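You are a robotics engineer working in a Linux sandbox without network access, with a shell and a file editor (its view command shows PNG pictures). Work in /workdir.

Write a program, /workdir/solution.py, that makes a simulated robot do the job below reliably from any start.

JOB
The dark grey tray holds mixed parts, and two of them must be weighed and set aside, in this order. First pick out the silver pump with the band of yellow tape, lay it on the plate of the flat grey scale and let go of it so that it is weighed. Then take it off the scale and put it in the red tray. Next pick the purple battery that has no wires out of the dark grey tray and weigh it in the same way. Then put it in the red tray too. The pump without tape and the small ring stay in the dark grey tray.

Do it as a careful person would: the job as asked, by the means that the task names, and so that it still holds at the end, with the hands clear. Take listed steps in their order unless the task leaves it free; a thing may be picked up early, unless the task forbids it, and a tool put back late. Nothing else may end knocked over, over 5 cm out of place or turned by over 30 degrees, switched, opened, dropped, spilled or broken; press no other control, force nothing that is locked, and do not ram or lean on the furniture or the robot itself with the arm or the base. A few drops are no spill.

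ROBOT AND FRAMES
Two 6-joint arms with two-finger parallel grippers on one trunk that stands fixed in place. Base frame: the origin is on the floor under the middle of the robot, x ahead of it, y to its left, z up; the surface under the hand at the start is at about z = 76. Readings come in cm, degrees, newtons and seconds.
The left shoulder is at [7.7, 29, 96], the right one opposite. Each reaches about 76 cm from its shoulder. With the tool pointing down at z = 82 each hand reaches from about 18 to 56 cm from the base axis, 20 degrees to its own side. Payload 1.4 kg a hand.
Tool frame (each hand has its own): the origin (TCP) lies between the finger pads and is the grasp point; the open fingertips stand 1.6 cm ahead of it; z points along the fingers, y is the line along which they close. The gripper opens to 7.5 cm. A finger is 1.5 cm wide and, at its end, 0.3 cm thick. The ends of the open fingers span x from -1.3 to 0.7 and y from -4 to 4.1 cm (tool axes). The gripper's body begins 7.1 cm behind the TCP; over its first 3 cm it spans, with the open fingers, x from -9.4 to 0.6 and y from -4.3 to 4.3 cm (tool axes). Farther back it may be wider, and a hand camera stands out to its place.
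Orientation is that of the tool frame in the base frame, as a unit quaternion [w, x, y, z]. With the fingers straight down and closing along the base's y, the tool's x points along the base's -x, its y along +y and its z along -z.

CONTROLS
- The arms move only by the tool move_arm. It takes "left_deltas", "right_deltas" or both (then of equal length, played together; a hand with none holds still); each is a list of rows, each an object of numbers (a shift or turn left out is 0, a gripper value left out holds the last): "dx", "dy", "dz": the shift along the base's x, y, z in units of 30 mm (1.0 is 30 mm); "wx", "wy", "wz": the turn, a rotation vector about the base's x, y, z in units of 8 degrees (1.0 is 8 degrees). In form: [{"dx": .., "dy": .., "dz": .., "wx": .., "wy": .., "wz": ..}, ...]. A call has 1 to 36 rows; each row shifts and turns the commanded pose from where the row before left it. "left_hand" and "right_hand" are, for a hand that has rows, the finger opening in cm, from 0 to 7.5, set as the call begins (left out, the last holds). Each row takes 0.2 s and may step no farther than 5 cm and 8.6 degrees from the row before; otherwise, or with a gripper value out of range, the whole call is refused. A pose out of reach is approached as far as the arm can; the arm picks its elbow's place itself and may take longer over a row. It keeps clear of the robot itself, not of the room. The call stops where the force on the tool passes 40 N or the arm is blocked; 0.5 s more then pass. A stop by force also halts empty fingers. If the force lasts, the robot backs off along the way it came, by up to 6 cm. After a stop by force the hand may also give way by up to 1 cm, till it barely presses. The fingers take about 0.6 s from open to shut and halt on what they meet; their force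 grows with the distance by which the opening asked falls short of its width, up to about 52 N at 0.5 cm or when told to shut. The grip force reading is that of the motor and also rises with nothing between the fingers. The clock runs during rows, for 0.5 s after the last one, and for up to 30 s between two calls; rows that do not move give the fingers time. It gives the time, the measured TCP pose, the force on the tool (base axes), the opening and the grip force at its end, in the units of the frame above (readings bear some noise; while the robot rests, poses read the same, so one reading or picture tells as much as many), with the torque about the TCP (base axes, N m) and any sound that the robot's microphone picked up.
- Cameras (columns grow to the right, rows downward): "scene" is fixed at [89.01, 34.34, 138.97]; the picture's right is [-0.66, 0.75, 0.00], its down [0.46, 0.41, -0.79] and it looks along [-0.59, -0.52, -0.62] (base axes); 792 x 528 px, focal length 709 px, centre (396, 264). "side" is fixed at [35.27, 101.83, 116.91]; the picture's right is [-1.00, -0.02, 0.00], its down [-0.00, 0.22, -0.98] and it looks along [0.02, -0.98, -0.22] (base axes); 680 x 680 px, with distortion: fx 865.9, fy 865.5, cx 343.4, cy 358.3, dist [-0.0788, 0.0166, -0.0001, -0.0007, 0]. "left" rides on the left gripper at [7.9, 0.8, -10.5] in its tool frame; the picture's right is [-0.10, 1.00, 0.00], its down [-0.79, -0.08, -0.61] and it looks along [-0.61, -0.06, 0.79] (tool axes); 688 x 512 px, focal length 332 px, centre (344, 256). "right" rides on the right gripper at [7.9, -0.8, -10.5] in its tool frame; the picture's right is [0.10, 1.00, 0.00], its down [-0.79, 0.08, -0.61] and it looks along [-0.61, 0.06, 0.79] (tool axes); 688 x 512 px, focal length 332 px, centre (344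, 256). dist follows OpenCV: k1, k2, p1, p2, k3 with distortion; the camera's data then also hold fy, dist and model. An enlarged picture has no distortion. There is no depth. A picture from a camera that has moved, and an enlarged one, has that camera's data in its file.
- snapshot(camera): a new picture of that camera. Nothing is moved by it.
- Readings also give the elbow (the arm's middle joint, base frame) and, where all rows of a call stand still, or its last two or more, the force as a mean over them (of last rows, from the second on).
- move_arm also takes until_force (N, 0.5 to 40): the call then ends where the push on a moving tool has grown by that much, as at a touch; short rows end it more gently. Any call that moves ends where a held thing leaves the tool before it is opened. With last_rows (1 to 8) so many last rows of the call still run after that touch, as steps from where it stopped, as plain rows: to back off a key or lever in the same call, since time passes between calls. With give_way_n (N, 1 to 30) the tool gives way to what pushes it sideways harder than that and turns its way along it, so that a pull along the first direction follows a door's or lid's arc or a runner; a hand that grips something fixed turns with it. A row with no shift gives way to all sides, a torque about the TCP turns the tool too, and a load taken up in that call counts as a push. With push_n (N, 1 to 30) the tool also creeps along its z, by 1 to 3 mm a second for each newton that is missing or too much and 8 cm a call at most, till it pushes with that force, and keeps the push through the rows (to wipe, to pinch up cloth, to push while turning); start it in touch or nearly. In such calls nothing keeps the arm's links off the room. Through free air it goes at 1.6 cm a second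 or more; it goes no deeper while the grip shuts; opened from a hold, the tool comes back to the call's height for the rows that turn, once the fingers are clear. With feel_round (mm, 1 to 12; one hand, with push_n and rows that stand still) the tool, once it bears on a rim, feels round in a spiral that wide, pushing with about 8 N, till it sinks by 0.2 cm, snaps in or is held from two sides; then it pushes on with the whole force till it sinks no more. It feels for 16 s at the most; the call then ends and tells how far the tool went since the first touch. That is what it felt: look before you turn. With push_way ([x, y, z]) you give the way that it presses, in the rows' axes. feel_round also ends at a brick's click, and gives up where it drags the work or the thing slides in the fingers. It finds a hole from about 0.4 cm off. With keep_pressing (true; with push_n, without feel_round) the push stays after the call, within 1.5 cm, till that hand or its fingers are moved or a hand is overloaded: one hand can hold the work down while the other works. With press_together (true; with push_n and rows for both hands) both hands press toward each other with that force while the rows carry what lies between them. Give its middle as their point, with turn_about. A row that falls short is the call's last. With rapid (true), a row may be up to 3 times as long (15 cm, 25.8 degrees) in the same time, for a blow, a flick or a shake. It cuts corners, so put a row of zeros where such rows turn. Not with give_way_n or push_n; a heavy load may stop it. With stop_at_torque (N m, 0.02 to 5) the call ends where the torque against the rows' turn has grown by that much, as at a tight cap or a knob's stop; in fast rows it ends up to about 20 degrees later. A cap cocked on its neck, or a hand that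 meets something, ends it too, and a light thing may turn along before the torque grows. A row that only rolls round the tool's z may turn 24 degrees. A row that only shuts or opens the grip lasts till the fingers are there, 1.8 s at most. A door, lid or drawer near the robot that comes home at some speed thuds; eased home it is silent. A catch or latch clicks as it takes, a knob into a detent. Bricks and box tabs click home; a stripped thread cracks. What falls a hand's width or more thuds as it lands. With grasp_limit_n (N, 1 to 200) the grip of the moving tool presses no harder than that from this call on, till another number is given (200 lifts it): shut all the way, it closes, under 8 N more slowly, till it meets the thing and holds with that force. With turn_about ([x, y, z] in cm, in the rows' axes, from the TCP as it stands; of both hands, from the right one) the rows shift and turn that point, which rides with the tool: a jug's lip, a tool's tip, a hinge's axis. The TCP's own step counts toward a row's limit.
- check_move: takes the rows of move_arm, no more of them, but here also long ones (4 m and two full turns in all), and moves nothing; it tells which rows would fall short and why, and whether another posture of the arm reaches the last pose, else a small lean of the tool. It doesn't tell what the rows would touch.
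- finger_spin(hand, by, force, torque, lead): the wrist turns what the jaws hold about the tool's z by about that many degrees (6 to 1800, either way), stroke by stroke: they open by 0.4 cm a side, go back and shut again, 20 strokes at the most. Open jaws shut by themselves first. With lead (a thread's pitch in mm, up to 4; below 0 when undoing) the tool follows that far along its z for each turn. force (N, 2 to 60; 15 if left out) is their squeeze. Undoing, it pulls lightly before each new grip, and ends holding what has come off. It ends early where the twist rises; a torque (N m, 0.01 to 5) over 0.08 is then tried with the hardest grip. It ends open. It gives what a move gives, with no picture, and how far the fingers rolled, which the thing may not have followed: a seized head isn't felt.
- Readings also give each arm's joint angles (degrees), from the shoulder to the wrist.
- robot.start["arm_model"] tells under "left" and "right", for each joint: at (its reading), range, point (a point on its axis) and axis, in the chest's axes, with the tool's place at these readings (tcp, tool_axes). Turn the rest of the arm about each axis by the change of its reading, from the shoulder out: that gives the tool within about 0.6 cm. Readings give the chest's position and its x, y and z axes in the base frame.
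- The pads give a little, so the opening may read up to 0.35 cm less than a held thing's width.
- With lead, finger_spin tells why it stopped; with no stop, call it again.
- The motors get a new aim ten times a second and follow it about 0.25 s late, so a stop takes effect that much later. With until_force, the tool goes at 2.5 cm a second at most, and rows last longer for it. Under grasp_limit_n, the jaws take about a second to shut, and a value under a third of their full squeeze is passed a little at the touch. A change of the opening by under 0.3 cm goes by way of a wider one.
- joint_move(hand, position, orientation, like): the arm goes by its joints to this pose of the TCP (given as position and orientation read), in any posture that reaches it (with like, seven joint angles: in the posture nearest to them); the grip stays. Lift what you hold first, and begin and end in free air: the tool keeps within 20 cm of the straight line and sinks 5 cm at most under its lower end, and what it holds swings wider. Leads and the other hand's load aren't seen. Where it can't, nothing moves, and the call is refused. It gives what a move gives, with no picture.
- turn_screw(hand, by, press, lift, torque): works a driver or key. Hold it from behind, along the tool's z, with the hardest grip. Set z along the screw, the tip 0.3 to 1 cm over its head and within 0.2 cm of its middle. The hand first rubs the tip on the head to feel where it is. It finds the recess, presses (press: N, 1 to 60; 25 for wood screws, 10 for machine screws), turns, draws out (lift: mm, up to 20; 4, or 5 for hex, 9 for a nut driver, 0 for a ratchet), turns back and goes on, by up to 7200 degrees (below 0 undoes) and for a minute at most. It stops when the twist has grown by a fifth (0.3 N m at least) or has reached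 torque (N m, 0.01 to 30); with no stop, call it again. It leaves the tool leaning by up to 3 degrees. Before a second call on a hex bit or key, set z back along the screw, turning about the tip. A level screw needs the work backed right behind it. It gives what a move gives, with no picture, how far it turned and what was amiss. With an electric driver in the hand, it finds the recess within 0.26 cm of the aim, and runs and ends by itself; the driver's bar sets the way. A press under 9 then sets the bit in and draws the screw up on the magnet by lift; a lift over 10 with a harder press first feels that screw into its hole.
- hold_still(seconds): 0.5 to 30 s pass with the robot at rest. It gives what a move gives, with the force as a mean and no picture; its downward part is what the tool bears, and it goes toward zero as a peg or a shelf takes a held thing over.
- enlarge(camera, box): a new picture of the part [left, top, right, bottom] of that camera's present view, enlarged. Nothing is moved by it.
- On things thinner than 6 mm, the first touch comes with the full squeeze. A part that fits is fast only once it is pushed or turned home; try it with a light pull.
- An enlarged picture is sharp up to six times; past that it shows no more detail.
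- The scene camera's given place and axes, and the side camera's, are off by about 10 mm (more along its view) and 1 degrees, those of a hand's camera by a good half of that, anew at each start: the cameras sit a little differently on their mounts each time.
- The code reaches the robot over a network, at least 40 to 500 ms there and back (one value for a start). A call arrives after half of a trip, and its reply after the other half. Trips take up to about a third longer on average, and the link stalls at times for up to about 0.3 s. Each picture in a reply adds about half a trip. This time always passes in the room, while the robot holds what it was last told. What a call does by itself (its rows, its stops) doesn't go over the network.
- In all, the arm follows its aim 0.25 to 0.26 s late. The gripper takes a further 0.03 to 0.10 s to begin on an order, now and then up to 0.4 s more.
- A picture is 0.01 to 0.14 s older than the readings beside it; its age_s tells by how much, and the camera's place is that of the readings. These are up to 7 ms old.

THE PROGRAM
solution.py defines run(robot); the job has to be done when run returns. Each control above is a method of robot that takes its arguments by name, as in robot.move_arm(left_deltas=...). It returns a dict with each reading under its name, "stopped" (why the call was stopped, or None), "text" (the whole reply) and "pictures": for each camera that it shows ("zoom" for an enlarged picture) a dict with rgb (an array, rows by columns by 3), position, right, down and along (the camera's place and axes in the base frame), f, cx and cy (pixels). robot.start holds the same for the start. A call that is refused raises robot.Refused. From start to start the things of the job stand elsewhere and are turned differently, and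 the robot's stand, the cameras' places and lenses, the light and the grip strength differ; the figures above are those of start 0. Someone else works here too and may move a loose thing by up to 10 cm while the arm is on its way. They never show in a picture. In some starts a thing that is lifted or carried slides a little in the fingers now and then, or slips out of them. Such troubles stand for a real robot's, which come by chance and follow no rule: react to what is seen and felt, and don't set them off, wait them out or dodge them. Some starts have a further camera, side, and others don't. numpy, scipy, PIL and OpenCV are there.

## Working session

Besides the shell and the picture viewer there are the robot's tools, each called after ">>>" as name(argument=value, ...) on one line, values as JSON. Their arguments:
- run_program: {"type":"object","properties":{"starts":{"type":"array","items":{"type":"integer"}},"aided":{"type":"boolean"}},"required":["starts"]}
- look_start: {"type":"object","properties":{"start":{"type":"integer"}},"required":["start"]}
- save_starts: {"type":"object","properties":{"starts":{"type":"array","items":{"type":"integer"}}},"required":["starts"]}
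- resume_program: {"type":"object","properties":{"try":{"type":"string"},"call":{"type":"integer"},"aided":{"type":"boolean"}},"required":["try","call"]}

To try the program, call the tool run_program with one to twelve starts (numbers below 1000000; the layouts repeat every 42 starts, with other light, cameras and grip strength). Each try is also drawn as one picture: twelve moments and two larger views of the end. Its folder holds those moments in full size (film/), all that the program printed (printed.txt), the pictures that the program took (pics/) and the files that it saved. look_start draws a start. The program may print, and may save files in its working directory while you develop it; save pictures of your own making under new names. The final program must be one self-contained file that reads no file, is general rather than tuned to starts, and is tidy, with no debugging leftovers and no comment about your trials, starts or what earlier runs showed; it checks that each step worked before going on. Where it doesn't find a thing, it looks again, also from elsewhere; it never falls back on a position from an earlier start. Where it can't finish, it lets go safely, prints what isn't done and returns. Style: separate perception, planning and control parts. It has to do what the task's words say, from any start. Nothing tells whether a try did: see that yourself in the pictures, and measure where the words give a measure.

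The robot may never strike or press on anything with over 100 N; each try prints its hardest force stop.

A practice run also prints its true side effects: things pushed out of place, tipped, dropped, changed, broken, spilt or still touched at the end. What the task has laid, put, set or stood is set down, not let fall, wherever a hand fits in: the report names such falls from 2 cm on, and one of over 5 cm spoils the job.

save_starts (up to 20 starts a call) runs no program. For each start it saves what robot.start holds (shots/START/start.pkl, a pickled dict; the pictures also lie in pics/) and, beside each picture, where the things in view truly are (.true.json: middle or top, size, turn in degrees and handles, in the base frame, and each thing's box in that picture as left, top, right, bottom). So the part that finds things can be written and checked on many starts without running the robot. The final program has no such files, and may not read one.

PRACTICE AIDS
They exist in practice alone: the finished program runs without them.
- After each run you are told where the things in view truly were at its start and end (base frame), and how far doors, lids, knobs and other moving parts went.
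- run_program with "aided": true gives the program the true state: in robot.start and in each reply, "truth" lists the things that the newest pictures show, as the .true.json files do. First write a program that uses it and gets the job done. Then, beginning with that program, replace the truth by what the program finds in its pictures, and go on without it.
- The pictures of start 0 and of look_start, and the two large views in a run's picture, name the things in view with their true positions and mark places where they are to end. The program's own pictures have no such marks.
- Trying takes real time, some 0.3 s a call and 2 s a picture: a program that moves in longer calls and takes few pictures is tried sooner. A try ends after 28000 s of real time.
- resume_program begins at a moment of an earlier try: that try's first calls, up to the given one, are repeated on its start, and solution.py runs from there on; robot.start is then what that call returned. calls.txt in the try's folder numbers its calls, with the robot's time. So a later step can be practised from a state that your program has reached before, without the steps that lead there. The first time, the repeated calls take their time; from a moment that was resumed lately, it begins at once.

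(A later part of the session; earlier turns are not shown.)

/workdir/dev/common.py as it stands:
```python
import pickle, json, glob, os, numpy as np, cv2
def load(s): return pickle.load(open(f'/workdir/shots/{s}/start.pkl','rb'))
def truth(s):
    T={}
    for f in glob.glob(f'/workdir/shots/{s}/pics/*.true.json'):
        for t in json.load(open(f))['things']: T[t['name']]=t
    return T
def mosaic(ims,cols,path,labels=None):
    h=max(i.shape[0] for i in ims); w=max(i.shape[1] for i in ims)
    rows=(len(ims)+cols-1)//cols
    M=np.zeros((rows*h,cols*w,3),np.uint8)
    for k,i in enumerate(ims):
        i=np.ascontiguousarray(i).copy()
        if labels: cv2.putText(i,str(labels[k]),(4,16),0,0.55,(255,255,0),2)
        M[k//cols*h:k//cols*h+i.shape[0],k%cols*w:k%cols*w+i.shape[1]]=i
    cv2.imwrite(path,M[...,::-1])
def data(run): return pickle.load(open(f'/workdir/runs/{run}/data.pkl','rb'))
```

>>> run_program(starts=[3025,3070,3115,3160,3205,3250,3295,3340,3385,3430,3476,3513])

```text
start 3025: the program ran to its end; ended at 350 s after 285 calls; force stops 0; side effects: none; picture: runs/043_start3025/film.png
truly, at the start (base frame, cm): yellow-taped pump middle [45.0, 4.5, 77.5], turned -4.0 degrees; bench scale pan top [54.8, -10.0, 77.8], turned -90.0 degrees; reject tray middle [50.3, -40.9, 78.0], turned 50.0 degrees; bare battery cell middle [50.4, 6.9, 77.0], turned -89.0 degrees; bench scale tare button middle [44.4, -15.5, 77.9], slid to -0.0 (shut 0.0, open 0.2); tester vent valve middle [57.6, 41.3, 80.9], turned to 0.0 degrees (shut 0.0, open 90.0); tester run button middle [57.6, 46.7, 80.2], slid to -0.0 (shut 0.0, open 0.3); bench scale middle [53.0, -10.0, 76.9], turned -90.0 degrees; charger power switch middle [57.6,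 20.0, 80.5], turned to 0.0 degrees (shut 0.0, open 90.0); charger contact slide middle [64.0, 28.6, 81.4], slid to 1.6 (shut 0.0, open 1.6); bare pump middle [44.4, 9.6, 77.5], turned 0.0 degrees; tester clamp slide middle [65.2, 56.4, 81.9], slid to 2.0 (shut 0.0, open 2.0); pump tray middle [45.0, 7.0, 78.0], turned -90.0 degrees; spare bottle collar middle [50.6, 11.1, 77.1], turned -90.0 degrees
truly, at the end (base frame, cm): yellow-taped pump middle [49.8, -42.2, 77.5], turned -40.0 degrees; bench scale pan top [54.8, -10.0, 77.8], turned -90.0 degrees; reject tray middle [50.3, -40.9, 78.0], turned 50.0 degrees; bare battery cell middle [49.9, -37.5, 77.0], turned 140.0 degrees; tester vent valve middle [57.6, 41.3, 80.9], turned to 0.0 degrees (shut 0.0, open 90.0); tester run button middle [57.6, 46.7, 80.2], slid to -0.0 (shut 0.0, open 0.3); bench scale tare button middle [44.4, -15.5, 77.9], slid to -0.0 (shut 0.0, open 0.2); charger power switch middle [57.6, 20.0, 80.5], turned to 0.0 degrees (shut 0.0, open 90.0); bare pump middle [44.4, 9.6, 77.5], turned 0.0 degrees; charger contact slide middle [64.0, 28.6, 81.4], slid to 1.6 (shut 0.0, open 1.6); spare bottle collar middle [50.6, 11.1, 77.1], turned -90.0 degrees; tester clamp slide middle [65.2, 56.4, 81.9], slid to 2.0 (shut 0.0, open 2.0); pump tray middle [45.0, 7.0, 78.0], turned -90.0 degrees
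truly, parts that move: bench scale tare button slides from 0 (shut) to 2 (open) mm: -0 at the start, -0 to -0 on the way, -0 at the end; tester vent valve turns from 0 (shut) to 90 (open) degrees: 0 at the start, 0 to 0 on the way, 0 at the end; tester run button slides from 0 (shut) to 3 (open) mm: -0 at the start, -0 to -0 on the way, -0 at the end; charger power switch turns from 0 (shut) to 90 (open) degrees: 0 at the start, 0 to 0 on the way, 0 at the end; charger contact slide slides from 0 (shut) to 16 (open) mm: 16 at the start, 16 to 16 on the way, 16 at the end; tester clamp slide slides from 0 (shut) to 20 (open) mm: 20 at the start, 20 to 20 on the way, 20 at the end; counter zero button slides from 0 (shut) to 3 (open) mm: -0 at the start, -0 to -0 on the way, -0 at the end; red stop button slides from 0 (shut) to 3 (open) mm: -0 at the start, -0 to -0 on the way, -0 at the end

start 3070: the program ran to its end; ended at 356 s after 272 calls; force stops 0; side effects: none; picture: runs/043_start3070/film.png
truly, at the start (base frame, cm): yellow-taped pump middle [45.0, 4.5, 77.5], turned -4.0 degrees; bench scale pan top [54.8, -10.0, 77.8], turned -90.0 degrees; reject tray middle [55.9, -29.8, 78.0], turned 141.0 degrees; bare battery cell middle [50.4, 6.9, 77.0], turned -89.0 degrees; bench scale tare button middle [44.4, -15.5, 77.9], slid to -0.0 (shut 0.0, open 0.2); bench scale middle [53.0, -10.0, 76.9], turned -90.0 degrees; pump tray middle [45.0, 7.0, 78.0], turned -90.0 degrees; tester vent valve middle [57.6, 41.3, 80.9], turned to 0.0 degrees (shut 0.0, open 90.0); tester run button middle [57.6, 46.7, 80.2], slid to -0.0 (shut 0.0, open 0.3); bare pump middle [44.4, 9.6, 77.5], turned 0.0 degrees; spare bottle collar middle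 [50.6, 11.1, 77.1], turned -90.0 degrees; charger power switch middle [57.6, 20.0, 80.5], turned to 0.0 degrees (shut 0.0, open 90.0); charger contact slide middle [64.0, 28.6, 81.4], slid to 1.6 (shut 0.0, open 1.6); tester clamp slide middle [65.2, 56.4, 81.9], slid to 2.0 (shut 0.0, open 2.0)
truly, at the end (base frame, cm): yellow-taped pump middle [55.2, -29.0, 77.5], turned 50.0 degrees; bench scale pan top [54.8, -10.0, 77.8], turned -90.0 degrees; reject tray middle [55.9, -29.8, 78.0], turned 141.0 degrees; bare battery cell middle [56.5, -32.9, 77.0], turned -129.0 degrees; tester vent valve middle [57.6, 41.3, 80.9], turned to 0.0 degrees (shut 0.0, open 90.0); tester run button middle [57.6, 46.7, 80.2], slid to -0.0 (shut 0.0, open 0.3); bench scale tare button middle [44.4, -15.5, 77.9], slid to -0.0 (shut 0.0, open 0.2); bare pump middle [44.4, 9.6, 77.5], turned 0.0 degrees; charger power switch middle [57.6, 20.0, 80.5], turned to 0.0 degrees (shut 0.0, open 90.0); charger contact slide middle [64.0, 28.6, 81.4], slid to 1.6 (shut 0.0, open 1.6); spare bottle collar middle [50.6, 11.1, 77.1], turned -90.0 degrees; pump tray middle [45.0, 7.0, 78.0], turned -90.0 degrees; tester clamp slide middle [65.2, 56.4, 81.9], slid to 2.0 (shut 0.0, open 2.0)
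truly, parts that move: bench scale tare button slides from 0 (shut) to 2 (open) mm: -0 at the start, -0 to -0 on the way, -0 at the end; tester vent valve turns from 0 (shut) to 90 (open) degrees: 0 at the start, 0 to 0 on the way, 0 at the end; tester run button slides from 0 (shut) to 3 (open) mm: -0 at the start, -0 to -0 on the way, -0 at the end; charger power switch turns from 0 (shut) to 90 (open) degrees: 0 at the start, 0 to 0 on the way, 0 at the end; charger contact slide slides from 0 (shut) to 16 (open) mm: 16 at the start, 16 to 16 on the way, 16 at the end; tester clamp slide slides from 0 (shut) to 20 (open) mm: 20 at the start, 20 to 20 on the way, 20 at the end; red stop button slides from 0 (shut) to 3 (open) mm: -0 at the start, -0 to -0 on the way, -0 at the end; green start button slides from 0 (shut) to 3 (open) mm: -0 at the start, -0 to -0 on the way, -0 at the end
Trying anew with the taped pump: it is not where it was

start 3115: the program ran to its end; ended at 339 s after 288 calls; force stops 0; side effects: none; picture: runs/043_start3115/film.png
truly, at the start (base frame, cm): yellow-taped pump middle [28.6, 35.0, 77.5], turned 41.0 degrees; bench scale pan top [45.8, 31.7, 77.8], turned -45.0 degrees; reject tray middle [41.6, 2.2, 78.0], turned -178.0 degrees; bare battery cell middle [30.8, 40.5, 77.0], turned -44.0 degrees; bare pump middle [24.6, 38.2, 77.5], turned 45.0 degrees; pump tray middle [26.9, 36.8, 78.0], turned -45.0 degrees; spare bottle collar middle [27.9, 43.6, 77.1], turned -45.0 degrees; charger power switch middle [26.6, 54.9, 80.5], turned to 0.0 degrees (shut 0.0, open 90.0); bench scale middle [44.5, 30.4, 76.9], turned -45.0 degrees; bench scale tare button middle [42.4, 20.4, 77.9], slid to -0.0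 (shut 0.0, open 0.2); black cell lead middle [48.5, 49.4, 76.3]; charger contact slide middle [25.0, 65.5, 81.4], slid to 1.6 (shut 0.0, open 1.6); red cell lead middle [46.9, 52.9, 76.4]; laid-out set's battery cell middle [51.9, 46.9, 76.7], turned 135.0 degrees; black motor lead middle [47.4, 55.7, 76.9]; laid-out set's switch panel middle [44.9, 59.0, 76.4], turned 45.0 degrees
truly, at the end (base frame, cm): yellow-taped pump middle [39.3, 1.9, 77.5], turned -87.0 degrees; bench scale pan top [45.8, 31.7, 77.8], turned -45.0 degrees; reject tray middle [41.6, 2.2, 78.0], turned -178.0 degrees; bare battery cell middle [42.7, 4.5, 77.0], turned -87.0 degrees; spare bottle collar middle [27.9, 43.6, 77.1], turned -45.0 degrees; bare pump middle [24.6, 38.2, 77.5], turned 45.0 degrees; pump tray middle [26.9, 36.8, 78.0], turned -45.0 degrees; charger power switch middle [26.6, 54.9, 80.5], turned to 0.0 degrees (shut 0.0, open 90.0); bench scale middle [44.5, 30.4, 76.9], turned -45.0 degrees; charger contact slide middle [25.0, 65.5, 81.4], slid to 1.6 (shut 0.0, open 1.6); red cell lead middle [46.9, 52.9, 76.4]; black cell lead middle [48.5, 49.4, 76.3]; bench scale tare button middle [42.4, 20.4, 77.9], slid to -0.0 (shut 0.0, open 0.2); black motor lead middle [47.4, 55.7, 76.9]; laid-out set's battery cell middle [51.9, 46.9, 76.7], turned 135.0 degrees; laid-out set's switch panel middle [44.9, 59.0, 76.4], turned 45.0 degrees
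truly, parts that move: charger power switch turns from 0 (shut) to 90 (open) degrees: 0 at the start, 0 to 0 on the way, 0 at the end; bench scale tare button slides from 0 (shut) to 2 (open) mm: -0 at the start, -0 to -0 on the way, -0 at the end; charger contact slide slides from 0 (shut) to 16 (open) mm: 16 at the start, 16 to 16 on the way, 16 at the end
Trying anew with the bare battery: stopped in row 9 (left hand): the held thing left the tool; the commanded pose is now the measured one

start 3160: the program ran to its end; ended at 319 s after 264 calls; force stops 0; side effects: none; picture: runs/043_start3160/film.png
truly, at the start (base frame, cm): yellow-taped pump middle [45.0, 4.5, 77.5], turned -4.0 degrees; bench scale pan top [54.8, -10.0, 77.8], turned -90.0 degrees; reject tray middle [37.7, -35.3, 78.0], turned -121.0 degrees; bare battery cell middle [50.4, 6.9, 77.0], turned -89.0 degrees; bench scale tare button middle [44.4, -15.5, 77.9], slid to -0.0 (shut 0.0, open 0.2); bench scale middle [53.0, -10.0, 76.9], turned -90.0 degrees; tester vent valve middle [57.6, 41.3, 80.9], turned to 0.0 degrees (shut 0.0, open 90.0); tester run button middle [57.6, 46.7, 80.2], slid to -0.0 (shut 0.0, open 0.3); pump tray middle [45.0, 7.0, 78.0], turned -90.0 degrees; bare pump middle [44.4, 9.6, 77.5], turned 0.0 degrees; charger power switch middle [57.6, 20.0, 80.5], turned to 0.0 degrees (shut 0.0, open 90.0); spare bottle collar middle [50.6, 11.1, 77.1], turned -90.0 degrees; charger contact slide middle [64.0, 28.6, 81.4], slid to 1.6 (shut 0.0, open 1.6); tester clamp slide middle [65.2, 56.4, 81.9], slid to 2.0 (shut 0.0, open 2.0)
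truly, at the end (base frame, cm): yellow-taped pump middle [37.4, -36.7, 77.5], turned -32.0 degrees; bench scale pan top [54.8, -10.0, 77.8], turned -90.0 degrees; reject tray middle [37.7, -35.3, 78.0], turned -121.0 degrees; bare battery cell middle [41.1, -34.6, 77.0], turned 149.0 degrees; tester vent valve middle [57.6, 41.3, 80.9], turned to 0.0 degrees (shut 0.0, open 90.0); tester run button middle [57.6, 46.7, 80.2], slid to -0.0 (shut 0.0, open 0.3); bench scale tare button middle [44.4, -15.5, 77.9], slid to -0.0 (shut 0.0, open 0.2); bare pump middle [44.4, 9.6, 77.5], turned 0.0 degrees; charger power switch middle [57.6, 20.0, 80.5], turned to 0.0 degrees (shut 0.0, open 90.0); charger contact slide middle [64.0, 28.6, 81.4], slid to 1.6 (shut 0.0, open 1.6); spare bottle collar middle [50.6, 11.1, 77.1], turned -90.0 degrees; pump tray middle [45.0, 7.0, 78.0], turned -90.0 degrees; tester clamp slide middle [65.2, 56.4, 81.9], slid to 2.0 (shut 0.0, open 2.0)
truly, parts that move: bench scale tare button slides from 0 (shut) to 2 (open) mm: -0 at the start, -0 to -0 on the way, -0 at the end; tester vent valve turns from 0 (shut) to 90 (open) degrees: 0 at the start, 0 to 0 on the way, 0 at the end; tester run button slides from 0 (shut) to 3 (open) mm: -0 at the start, -0 to -0 on the way, -0 at the end; charger power switch turns from 0 (shut) to 90 (open) degrees: 0 at the start, 0 to 0 on the way, 0 at the end; charger contact slide slides from 0 (shut) to 16 (open) mm: 16 at the start, 16 to 16 on the way, 16 at the end; tester clamp slide slides from 0 (shut) to 20 (open) mm: 20 at the start, 20 to 20 on the way, 20 at the end

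start 3205: the program ran to its end; ended at 341 s after 268 calls; force stops 0; side effects: none; picture: runs/043_start3205/film.png
truly, at the start (base frame, cm): yellow-taped pump middle [50.0, 9.5, 77.5], turned -4.0 degrees; bench scale pan top [59.8, -5.0, 77.8], turned -90.0 degrees; reject tray middle [49.8, -27.0, 78.0], turned -14.0 degrees; bare battery cell middle [55.4, 11.9, 77.0], turned -89.0 degrees; bench scale tare button middle [49.4, -10.5, 77.9], slid to -0.0 (shut 0.0, open 0.2); bench scale middle [58.0, -5.0, 76.9], turned -90.0 degrees; tester vent valve middle [62.6, 46.3, 80.9], turned to 0.0 degrees (shut 0.0, open 90.0); tester run button middle [62.6, 51.7, 80.2], slid to -0.0 (shut 0.0, open 0.3); pump tray middle [50.0, 12.0, 78.0], turned -90.0 degrees; bare pump middle [49.4, 14.6, 77.5], turned 0.0 degrees; charger power switch middle [62.6, 25.0, 80.5], turned to 0.0 degrees (shut 0.0, open 90.0)
truly, at the end (base frame, cm): yellow-taped pump middle [49.0, -26.2, 77.5], turned 75.0 degrees; bench scale pan top [59.8, -5.0, 77.8], turned -90.0 degrees; reject tray middle [49.8, -27.0, 78.0], turned -14.0 degrees; bare battery cell middle [52.7, -25.6, 77.0], turned 75.0 degrees; bare pump middle [49.4, 14.6, 77.5], turned 0.0 degrees; tester vent valve middle [62.6, 46.3, 80.9], turned to 0.0 degrees (shut 0.0, open 90.0); tester run button middle [62.6, 51.7, 80.2], slid to -0.0 (shut 0.0, open 0.3); pump tray middle [50.0, 12.0, 78.0], turned -90.0 degrees; charger power switch middle [62.6, 25.0, 80.5], turned to 0.0 degrees (shut 0.0, open 90.0); bench scale tare button middle [49.4, -10.5, 77.9], slid to -0.0 (shut 0.0, open 0.2); spare bottle collar middle [55.6, 16.1, 77.1], turned -90.0 degrees
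truly, parts that move: bench scale tare button slides from 0 (shut) to 2 (open) mm: -0 at the start, -0 to -0 on the way, -0 at the end; tester vent valve turns from 0 (shut) to 90 (open) degrees: 0 at the start, 0 to 0 on the way, 0 at the end; tester run button slides from 0 (shut) to 3 (open) mm: -0 at the start, -0 to -0 on the way, -0 at the end; charger power switch turns from 0 (shut) to 90 (open) degrees: 0 at the start, 0 to 0 on the way, 0 at the end; charger contact slide slides from 0 (shut) to 16 (open) mm: 16 at the start, 16 to 16 on the way, 16 at the end; red stop button slides from 0 (shut) to 3 (open) mm: -0 at the start, -0 to -0 on the way, -0 at the end; green start button slides from 0 (shut) to 3 (open) mm: -0 at the start, -0 to -0 on the way, -0 at the end

start 3250: the program ran to its end; ended at 380 s after 284 calls; force stops 0; side effects: none; picture: runs/043_start3250/film.png
truly, at the start (base frame, cm): yellow-taped pump middle [50.0, 14.5, 77.5], turned -4.0 degrees; bench scale pan top [59.8, 0.0, 77.8], turned -90.0 degrees; reject tray middle [60.9, -21.5, 78.0], turned 117.0 degrees; bare battery cell middle [55.4, 16.9, 77.0], turned -89.0 degrees; bench scale tare button middle [49.4, -5.5, 77.9], slid to -0.0 (shut 0.0, open 0.2); tester vent valve middle [62.6, 51.3, 80.9], turned to 0.0 degrees (shut 0.0, open 90.0); bare pump middle [49.4, 19.6, 77.5], turned 0.0 degrees; bench scale middle [58.0, 0.0, 76.9], turned -90.0 degrees; tester run button middle [62.6, 56.7, 80.2], slid to -0.0 (shut 0.0, open 0.3)
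truly, at the end (base frame, cm): yellow-taped pump middle [61.2, -20.3, 77.5], turned 26.0 degrees; bench scale pan top [59.8, 0.0, 77.8], turned -90.0 degrees; reject tray middle [60.9, -21.5, 78.0], turned 117.0 degrees; bare battery cell middle [62.9, -23.3, 77.0], turned 26.0 degrees; bare pump middle [49.4, 19.6, 77.5], turned 0.0 degrees; pump tray middle [50.0, 17.0, 78.0], turned -90.0 degrees; spare bottle collar middle [55.6, 21.1, 77.1], turned -90.0 degrees; tester vent valve middle [62.6, 51.3, 80.9], turned to 0.0 degrees (shut 0.0, open 90.0); charger power switch middle [62.6, 30.0, 80.5], turned to 0.0 degrees (shut 0.0, open 90.0); tester run button middle [62.6, 56.7, 80.2], slid to -0.0 (shut 0.0, open 0.3); charger contact slide middle [69.0, 38.6, 81.4], slid to 1.6 (shut 0.0, open 1.6)
truly, parts that move: bench scale tare button slides from 0 (shut) to 2 (open) mm: -0 at the start, -0 to -0 on the way, -0 at the end; tester vent valve turns from 0 (shut) to 90 (open) degrees: 0 at the start, 0 to 0 on the way, 0 at the end; tester run button slides from 0 (shut) to 3 (open) mm: -0 at the start, -0 to -0 on the way, -0 at the end; charger power switch turns from 0 (shut) to 90 (open) degrees: 0 at the start, 0 to 0 on the way, 0 at the end; red stop button slides from 0 (shut) to 3 (open) mm: -0 at the start, -0 to -0 on the way, -0 at the end; green start button slides from 0 (shut) to 3 (open) mm: -0 at the start, -0 to -0 on the way, -0 at the end; counter zero button slides from 0 (shut) to 3 (open) mm: -0 at the start, -0 to -0 on the way, -0 at the end; charger contact slide slides from 0 (shut) to 16 (open) mm: 16 at the start, 16 to 16 on the way, 16 at the end

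start 3295: the program ran to its end; ended at 381 s after 308 calls; force stops 0; side effects: none; picture: runs/043_start3295/film.png
truly, at the start (base frame, cm): yellow-taped pump middle [45.0, 19.5, 77.5], turned -4.0 degrees; bench scale pan top [54.8, 5.0, 77.8], turned -90.0 degrees; reject tray middle [40.8, -23.8, 78.0], turned 78.0 degrees; bare battery cell middle [50.4, 21.9, 77.0], turned -89.0 degrees; bare pump middle [44.4, 24.6, 77.5], turned 0.0 degrees; pump tray middle [45.0, 22.0, 78.0], turned -90.0 degrees; bench scale tare button middle [44.4, -0.5, 77.9], slid to -0.0 (shut 0.0, open 0.2); spare bottle collar middle [50.6, 26.1, 77.1], turned -90.0 degrees; bench scale middle [53.0, 5.0, 76.9], turned -90.0 degrees; charger power switch middle [57.6, 35.0, 80.5], turned to 0.0 degrees (shut 0.0, open 90.0)
truly, at the end (base frame, cm): yellow-taped pump middle [41.1, -25.2, 77.5], turned -12.0 degrees; bench scale pan top [54.8, 5.0, 77.8], turned -90.0 degrees; reject tray middle [40.8, -23.8, 78.0], turned 78.0 degrees; bare battery cell middle [43.8, -22.0, 77.0], turned 168.0 degrees; bare pump middle [44.4, 24.6, 77.5], turned 0.0 degrees; pump tray middle [45.0, 22.0, 78.0], turned -90.0 degrees; spare bottle collar middle [50.6, 26.1, 77.1], turned -90.0 degrees; charger power switch middle [57.6, 35.0, 80.5], turned to 0.0 degrees (shut 0.0, open 90.0); tester vent valve middle [57.6, 56.3, 80.9], turned to 0.0 degrees (shut 0.0, open 90.0); charger contact slide middle [64.0, 43.6, 81.4], slid to 1.6 (shut 0.0, open 1.6); tester run button middle [57.6, 61.7, 80.2], slid to -0.0 (shut 0.0, open 0.3)
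truly, parts that move: bench scale tare button slides from 0 (shut) to 2 (open) mm: -0 at the start, -0 to -0 on the way, -0 at the end; charger power switch turns from 0 (shut) to 90 (open) degrees: 0 at the start, 0 to 0 on the way, 0 at the end; tester vent valve turns from 0 (shut) to 90 (open) degrees: 0 at the start, 0 to 0 on the way, 0 at the end; charger contact slide slides from 0 (shut) to 16 (open) mm: 16 at the start, 16 to 16 on the way, 16 at the end; tester run button slides from 0 (shut) to 3 (open) mm: -0 at the start, -0 to -0 on the way, -0 at the end
Trying anew with the taped pump: stopped in row 6 (right hand): the held thing left the tool; the commanded pose is now the measured one

start 3340: the program ran to its end; ended at 366 s after 278 calls; force stops 0; side effects: none; picture: runs/043_start3340/film.png
truly, at the start (base frame, cm): yellow-taped pump middle [40.0, 9.5, 77.5], turned -4.0 degrees; bench scale pan top [49.8, -5.0, 77.8], turned -90.0 degrees; reject tray middle [39.2, -36.1, 78.0], turned -114.0 degrees; bare battery cell middle [45.4, 11.9, 77.0], turned -89.0 degrees; bench scale tare button middle [39.4, -10.5, 77.9], slid to -0.0 (shut 0.0, open 0.2); tester vent valve middle [52.6, 46.3, 80.9], turned to 0.0 degrees (shut 0.0, open 90.0); tester run button middle [52.6, 51.7, 80.2], slid to -0.0 (shut 0.0, open 0.3); bench scale middle [48.0, -5.0, 76.9], turned -90.0 degrees; charger power switch middle [52.6, 25.0, 80.5], turned to 0.0 degrees (shut 0.0, open 90.0); charger contact slide middle [59.0, 33.6, 81.4], slid to 1.6 (shut 0.0, open 1.6); bare pump middle [39.4, 14.6, 77.5], turned 0.0 degrees; spare bottle collar middle [45.6, 16.1, 77.1], turned -90.0 degrees; pump tray middle [40.0, 12.0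, 78.0], turned -90.0 degrees; laid-out set's intake weight middle [64.9, -15.8, 76.7], turned 90.0 degrees
truly, at the end (base frame, cm): yellow-taped pump middle [39.0, -37.5, 77.5], turned -25.0 degrees; bench scale pan top [49.8, -5.0, 77.8], turned -90.0 degrees; reject tray middle [39.2, -36.1, 78.0], turned -114.0 degrees; bare battery cell middle [38.1, -32.9, 77.0], turned 155.0 degrees; tester vent valve middle [52.6, 46.3, 80.9], turned to 0.0 degrees (shut 0.0, open 90.0); charger power switch middle [52.6, 25.0, 80.5], turned to 0.0 degrees (shut 0.0, open 90.0); bare pump middle [39.4, 14.6, 77.5], turned 0.0 degrees; charger contact slide middle [59.0, 33.6, 81.4], slid to 1.6 (shut 0.0, open 1.6); spare bottle collar middle [45.6, 16.1, 77.1], turned -90.0 degrees; pump tray middle [40.0, 12.0, 78.0], turned -90.0 degrees; bench scale tare button middle [39.4, -10.5, 77.9], slid to -0.0 (shut 0.0, open 0.2)
truly, parts that move: bench scale tare button slides from 0 (shut) to 2 (open) mm: -0 at the start, -0 to -0 on the way, -0 at the end; tester vent valve turns from 0 (shut) to 90 (open) degrees: 0 at the start, 0 to 0 on the way, 0 at the end; tester run button slides from 0 (shut) to 3 (open) mm: -0 at the start, -0 to -0 on the way, -0 at the end; charger power switch turns from 0 (shut) to 90 (open) degrees: 0 at the start, 0 to 0 on the way, 0 at the end; charger contact slide slides from 0 (shut) to 16 (open) mm: 16 at the start, 16 to 16 on the way, 16 at the end; tester clamp slide slides from 0 (shut) to 20 (open) mm: 20 at the start, 20 to 20 on the way, 20 at the end

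start 3385: the program ran to its end; ended at 438 s after 294 calls; force stops 0; side effects: none; picture: runs/043_start3385/film.png
truly, at the start (base frame, cm): yellow-taped pump middle [50.0, 4.5, 77.5], turned -4.0 degrees; bench scale pan top [59.8, -10.0, 77.8], turned -90.0 degrees; reject tray middle [48.7, -38.8, 78.0], turned -157.0 degrees; bare battery cell middle [55.4, 6.9, 77.0], turned -89.0 degrees; bench scale tare button middle [49.4, -15.5, 77.9], slid to -0.0 (shut 0.0, open 0.2); tester vent valve middle [62.6, 41.3, 80.9], turned to 0.0 degrees (shut 0.0, open 90.0); tester run button middle [62.6, 46.7, 80.2], slid to -0.0 (shut 0.0, open 0.3); bench scale middle [58.0, -10.0, 76.9], turned -90.0 degrees; bare pump middle [49.4, 9.6, 77.5], turned 0.0 degrees; charger power switch middle [62.6, 20.0, 80.5], turned to 0.0 degrees (shut 0.0, open 90.0); pump tray middle [50.0, 7.0, 78.0], turned -90.0 degrees
truly, at the end (base frame, cm): yellow-taped pump middle [47.7, -39.7, 77.5], turned -68.0 degrees; bench scale pan top [59.8, -10.0, 77.8], turned -90.0 degrees; reject tray middle [48.7, -38.8, 78.0], turned -157.0 degrees; bare battery cell middle [50.3, -35.7, 77.0], turned 113.0 degrees; bench scale tare button middle [49.4, -15.5, 77.9], slid to -0.0 (shut 0.0, open 0.2); tester vent valve middle [62.6, 41.3, 80.9], turned to 0.0 degrees (shut 0.0, open 90.0); tester run button middle [62.6, 46.7, 80.2], slid to -0.0 (shut 0.0, open 0.3); bare pump middle [49.4, 9.6, 77.5], turned 0.0 degrees; charger power switch middle [62.6, 20.0, 80.5], turned to 0.0 degrees (shut 0.0, open 90.0)
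truly, parts that move: bench scale tare button slides from 0 (shut) to 2 (open) mm: -0 at the start, -0 to -0 on the way, -0 at the end; tester vent valve turns from 0 (shut) to 90 (open) degrees: 0 at the start, 0 to 0 on the way, 0 at the end; tester run button slides from 0 (shut) to 3 (open) mm: -0 at the start, -0 to -0 on the way, -0 at the end; charger power switch turns from 0 (shut) to 90 (open) degrees: 0 at the start, 0 to 0 on the way, 0 at the end; counter zero button slides from 0 (shut) to 3 (open) mm: -0 at the start, -0 to -0 on the way, -0 at the end; charger contact slide slides from 0 (shut) to 16 (open) mm: 16 at the start, 16 to 16 on the way, 16 at the end; red stop button slides from 0 (shut) to 3 (open) mm: -0 at the start, -0 to -0 on the way, -0 at the end

start 3430: the program ran to its end; ended at 328 s after 272 calls; force stops 0; side effects: none; picture: runs/043_start3430/film.png
truly, at the start (base frame, cm): yellow-taped pump middle [45.0, 9.5, 77.5], turned -4.0 degrees; bench scale pan top [54.8, -5.0, 77.8], turned -90.0 degrees; reject tray middle [46.9, -25.0, 78.0], turned 132.0 degrees; bare battery cell middle [50.4, 11.9, 77.0], turned -89.0 degrees; bench scale tare button middle [44.4, -10.5, 77.9], slid to -0.0 (shut 0.0, open 0.2); bare pump middle [44.4, 14.6, 77.5], turned 0.0 degrees; pump tray middle [45.0, 12.0, 78.0], turned -90.0 degrees; spare bottle collar middle [50.6, 16.1, 77.1], turned -90.0 degrees; bench scale middle [53.0, -5.0, 76.9], turned -90.0 degrees; charger power switch middle [57.6, 25.0, 80.5], turned to 0.0 degrees (shut 0.0, open 90.0); charger contact slide middle [64.0, 33.6, 81.4], slid to 1.6 (shut 0.0, open 1.6)
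truly, at the end (base frame, cm): yellow-taped pump middle [47.0, -24.3, 77.5], turned 42.0 degrees; bench scale pan top [54.8, -5.0, 77.8], turned -90.0 degrees; reject tray middle [46.9, -25.0, 78.0], turned 132.0 degrees; bare battery cell middle [47.1, -28.4, 77.0], turned -139.0 degrees; bare pump middle [44.4, 14.6, 77.5], turned 0.0 degrees; charger power switch middle [57.6, 25.0, 80.5], turned to 0.0 degrees (shut 0.0, open 90.0); bench scale tare button middle [44.4, -10.5, 77.9], slid to -0.0 (shut 0.0, open 0.2); pump tray middle [45.0, 12.0, 78.0], turned -90.0 degrees; spare bottle collar middle [50.6, 16.1, 77.1], turned -90.0 degrees
truly, parts that move: bench scale tare button slides from 0 (shut) to 2 (open) mm: -0 at the start, -0 to -0 on the way, -0 at the end; charger power switch turns from 0 (shut) to 90 (open) degrees: 0 at the start, 0 to 0 on the way, 0 at the end; charger contact slide slides from 0 (shut) to 16 (open) mm: 16 at the start, 16 to 16 on the way, 16 at the end; tester vent valve turns from 0 (shut) to 90 (open) degrees: 0 at the start, 0 to 0 on the way, 0 at the end; tester run button slides from 0 (shut) to 3 (open) mm: -0 at the start, -0 to -0 on the way, -0 at the end

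start 3476: the program ran to its end; ended at 494 s after 328 calls; force stops 0; side effects: none; picture: runs/043_start3476/film.png
truly, at the start (base frame, cm): yellow-taped pump middle [55.0, 19.5, 77.5], turned -4.0 degrees; bench scale pan top [64.8, 5.0, 77.8], turned -90.0 degrees; reject tray middle [49.2, -23.0, 78.0], turned -132.0 degrees; bare battery cell middle [60.4, 21.9, 77.0], turned -89.0 degrees; bare pump middle [54.4, 24.6, 77.5], turned 0.0 degrees; pump tray middle [55.0, 22.0, 78.0], turned -90.0 degrees; bench scale tare button middle [54.4, -0.5, 77.9], slid to -0.0 (shut 0.0, open 0.2); spare bottle collar middle [60.6, 26.1, 77.1], turned -90.0 degrees; bench scale middle [63.0, 5.0, 76.9], turned -90.0 degrees; charger power switch middle [67.6, 35.0, 80.5], turned to 0.0 degrees (shut 0.0, open 90.0)
truly, at the end (base frame, cm): yellow-taped pump middle [51.0, -21.9, 77.5], turned -41.0 degrees; bench scale pan top [64.8, 5.0, 77.8], turned -90.0 degrees; reject tray middle [49.2, -23.0, 78.0], turned -132.0 degrees; bare battery cell middle [49.4, -26.3, 77.0], turned -56.0 degrees; bare pump middle [54.4, 24.6, 77.5], turned 0.0 degrees; pump tray middle [55.0, 22.0, 78.0], turned -90.0 degrees; spare bottle collar middle [60.6, 26.1, 77.1], turned -90.0 degrees; charger power switch middle [67.6, 35.0, 80.5], turned to 0.0 degrees (shut 0.0, open 90.0)
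truly, parts that move: bench scale tare button slides from 0 (shut) to 2 (open) mm: -0 at the start, -0 to -0 on the way, -0 at the end; charger power switch turns from 0 (shut) to 90 (open) degrees: 0 at the start, 0 to 0 on the way, 0 at the end; charger contact slide slides from 0 (shut) to 16 (open) mm: 16 at the start, 16 to 16 on the way, 16 at the end; tester vent valve turns from 0 (shut) to 90 (open) degrees: 0 at the start, 0 to 0 on the way, 0 at the end
Trying anew with the taped pump: it is not where it was

start 3513: the program ran to its end; ended at 418 s after 278 calls; force stops 0; side effects: none; picture: runs/043_start3513/film.png
truly, at the start (base frame, cm): yellow-taped pump middle [50.0, 9.5, 77.5], turned -4.0 degrees; bench scale pan top [59.8, -5.0, 77.8], turned -90.0 degrees; reject tray middle [41.0, -30.3, 78.0], turned -131.0 degrees; bare battery cell middle [55.4, 11.9, 77.0], turned -89.0 degrees; bare pump middle [49.4, 14.6, 77.5], turned 0.0 degrees; pump tray middle [50.0, 12.0, 78.0], turned -90.0 degrees; bench scale tare button middle [49.4, -10.5, 77.9], slid to -0.0 (shut 0.0, open 0.2); spare bottle collar middle [55.6, 16.1, 77.1], turned -90.0 degrees; bench scale middle [58.0, -5.0, 76.9], turned -90.0 degrees; charger power switch middle [62.6, 25.0, 80.5], turned to 0.0 degrees (shut 0.0, open 90.0)
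truly, at the end (base frame, cm): yellow-taped pump middle [41.1, -31.7, 77.5], turned -42.0 degrees; bench scale pan top [59.8, -5.0, 77.8], turned -90.0 degrees; reject tray middle [41.0, -30.3, 78.0], turned -131.0 degrees; bare battery cell middle [40.8, -27.1, 77.0], turned -41.0 degrees; bare pump middle [49.4, 14.6, 77.5], turned 0.0 degrees; tester vent valve middle [62.6, 46.3, 80.9], turned to 0.0 degrees (shut 0.0, open 90.0); pump tray middle [50.0, 12.0, 78.0], turned -90.0 degrees; charger power switch middle [62.6, 25.0, 80.5], turned to 0.0 degrees (shut 0.0, open 90.0); bench scale tare button middle [49.4, -10.5, 77.9], slid to -0.0 (shut 0.0, open 0.2); spare bottle collar middle [55.6, 16.1, 77.1], turned -90.0 degrees
truly, parts that move: bench scale tare button slides from 0 (shut) to 2 (open) mm: -0 at the start, -0 to -0 on the way, -0 at the end; charger power switch turns from 0 (shut) to 90 (open) degrees: 0 at the start, 0 to 0 on the way, 0 at the end; tester vent valve turns from 0 (shut) to 90 (open) degrees: 0 at the start, 0 to 0 on the way, 0 at the end; tester run button slides from 0 (shut) to 3 (open) mm: -0 at the start, -0 to -0 on the way, -0 at the end; charger contact slide slides from 0 (shut) to 16 (open) mm: 16 at the start, 16 to 16 on the way, 16 at the end
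```

```bash
cd /workdir/dev; cat wg.py seq2.py; for d in ../runs/043_*; do echo $d $(grep -c hold_still $d/calls.txt); done; cat ../runs/043_start3025/pics/$(ls ../runs/043_start3025/pics | grep json | sed -n 30p)
```

```text
"""Mosaic of the pictures taken after each hands-off wait."""
from common import *; import sys,re
ims=[];lab=[];cols=5
for run in sys.argv[1:]:
    d=f'/workdir/runs/{run}'; calls=[l.split() for l in open(d+'/calls.txt')]
    pics=sorted(p for p in glob.glob(d+'/pics/*.png') if not os.path.basename(p).startswith('000'))
    shots=[k for k,c in enumerate(calls) if c[3] in('snapshot','enlarge')]
    assert len(shots)==len(pics),(run,len(shots),len(pics))
    got=[(pics[shots.index(k+1)],c[1]) for k,c in enumerate(calls) if c[3]=='hold_still']
    print(run,len(got),[t for _,t in got])
    for k in range(cols):
        if k<len(got):
            im=cv2.imread(got[k][0])[:400,60:628,::-1]; ims.append(cv2.resize(im,(369,260),interpolation=cv2.INTER_AREA)); lab.append(f'{run[9:]} t={got[k][1]}')
        else: ims.append(np.zeros((260,369,3),np.uint8)); lab.append('')
mosaic(ims,cols,'/tmp/a.png',lab)
"""Smaller mosaic of every n-th picture of a run between two times."""
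from common import *; import sys
run,t0,t1,n=sys.argv[1],float(sys.argv[2]),float(sys.argv[3]),int(sys.argv[4])
d=f'/workdir/runs/{run}'; calls=[l.split() for l in open(d+'/calls.txt')]
pics=sorted(p for p in glob.glob(d+'/pics/*.png') if not os.path.basename(p).startswith('000'))
shots=[c for c in calls if c[3] in('snapshot','enlarge')]
got=[(p,c) for p,c in zip(pics,shots) if t0<=float(c[1])<=t1][::n]
mosaic([cv2.resize(cv2.imread(p)[:360,104:584,::-1],(200,150),interpolation=cv2.INTER_AREA) for p,c in got],8,'/tmp/a.png',[f'{c[1]} {p[-9:-4].strip("_")[0]}' for p,c in got])
../runs/043_start3025 17
../runs/043_start3070 17
../runs/043_start3115 17
../runs/043_start3160 17
../runs/043_start3205 17
../runs/043_start3250 17
../runs/043_start3295 17
../runs/043_start3340 17
../runs/043_start3385 20
../runs/043_start3430 17
../runs/043_start3476 23
../runs/043_start3513 17
{"position": [46.46, -20.27, 87.38], "right": [-0.773, 0.6343, -0.0112], "down": [0.3423, 0.4318, 0.8345], "along": [0.5341, 0.6412, -0.5509], "f": 332.1, "cx": 344.0, "cy": 256.0, "age_s": 0.041}
```

```bash
cd /workdir/dev; sed -i "s/if c\[3\]=='hold_still'\]/if c[3]=='hold_still' and calls[k-2][3]!='hold_still' and calls[k+2][3]!='hold_still']/" wg.py; python3 wg.py $(ls ../runs | grep ^043 | head -6); cp /tmp/a.png /tmp/a1.png; python3 wg.py $(ls ../runs | grep ^043 | tail -6); cp /tmp/a.png /tmp/a2.png
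```

```text
043_start3025 5 ['112.4', '180.5', '265.6', '334.4', '339.3']
043_start3070 5 ['112.2', '186.9', '277.2', '341.9', '347.4']
043_start3115 5 ['92.1', '161.2', '265.1', '328.6', '333.4']
043_start3160 5 ['102.5', '169.2', '239.1', '305.4', '310.2']
043_start3205 5 ['98.6', '175.1', '249.9', '325.4', '330.6']
043_start3250 5 ['116.3', '201.9', '287.0', '363.5', '368.8']
043_start3295 5 ['95.1', '230.5', '297.2', '367.6', '372.4']
043_start3340 5 ['125.7', '199.5', '275.0', '351.2', '356.4']
043_start3385 5 ['140.8', '238.2', '337.8', '416.7', '425.9']
043_start3430 5 ['102.9', '166.4', '249.9', '313.7', '318.4']
043_start3476 5 ['152.1', '279.8', '365.8', '476.1', '482.3']
043_start3513 5 ['118.8', '209.2', '299.8', '400.6', '406.6']
```

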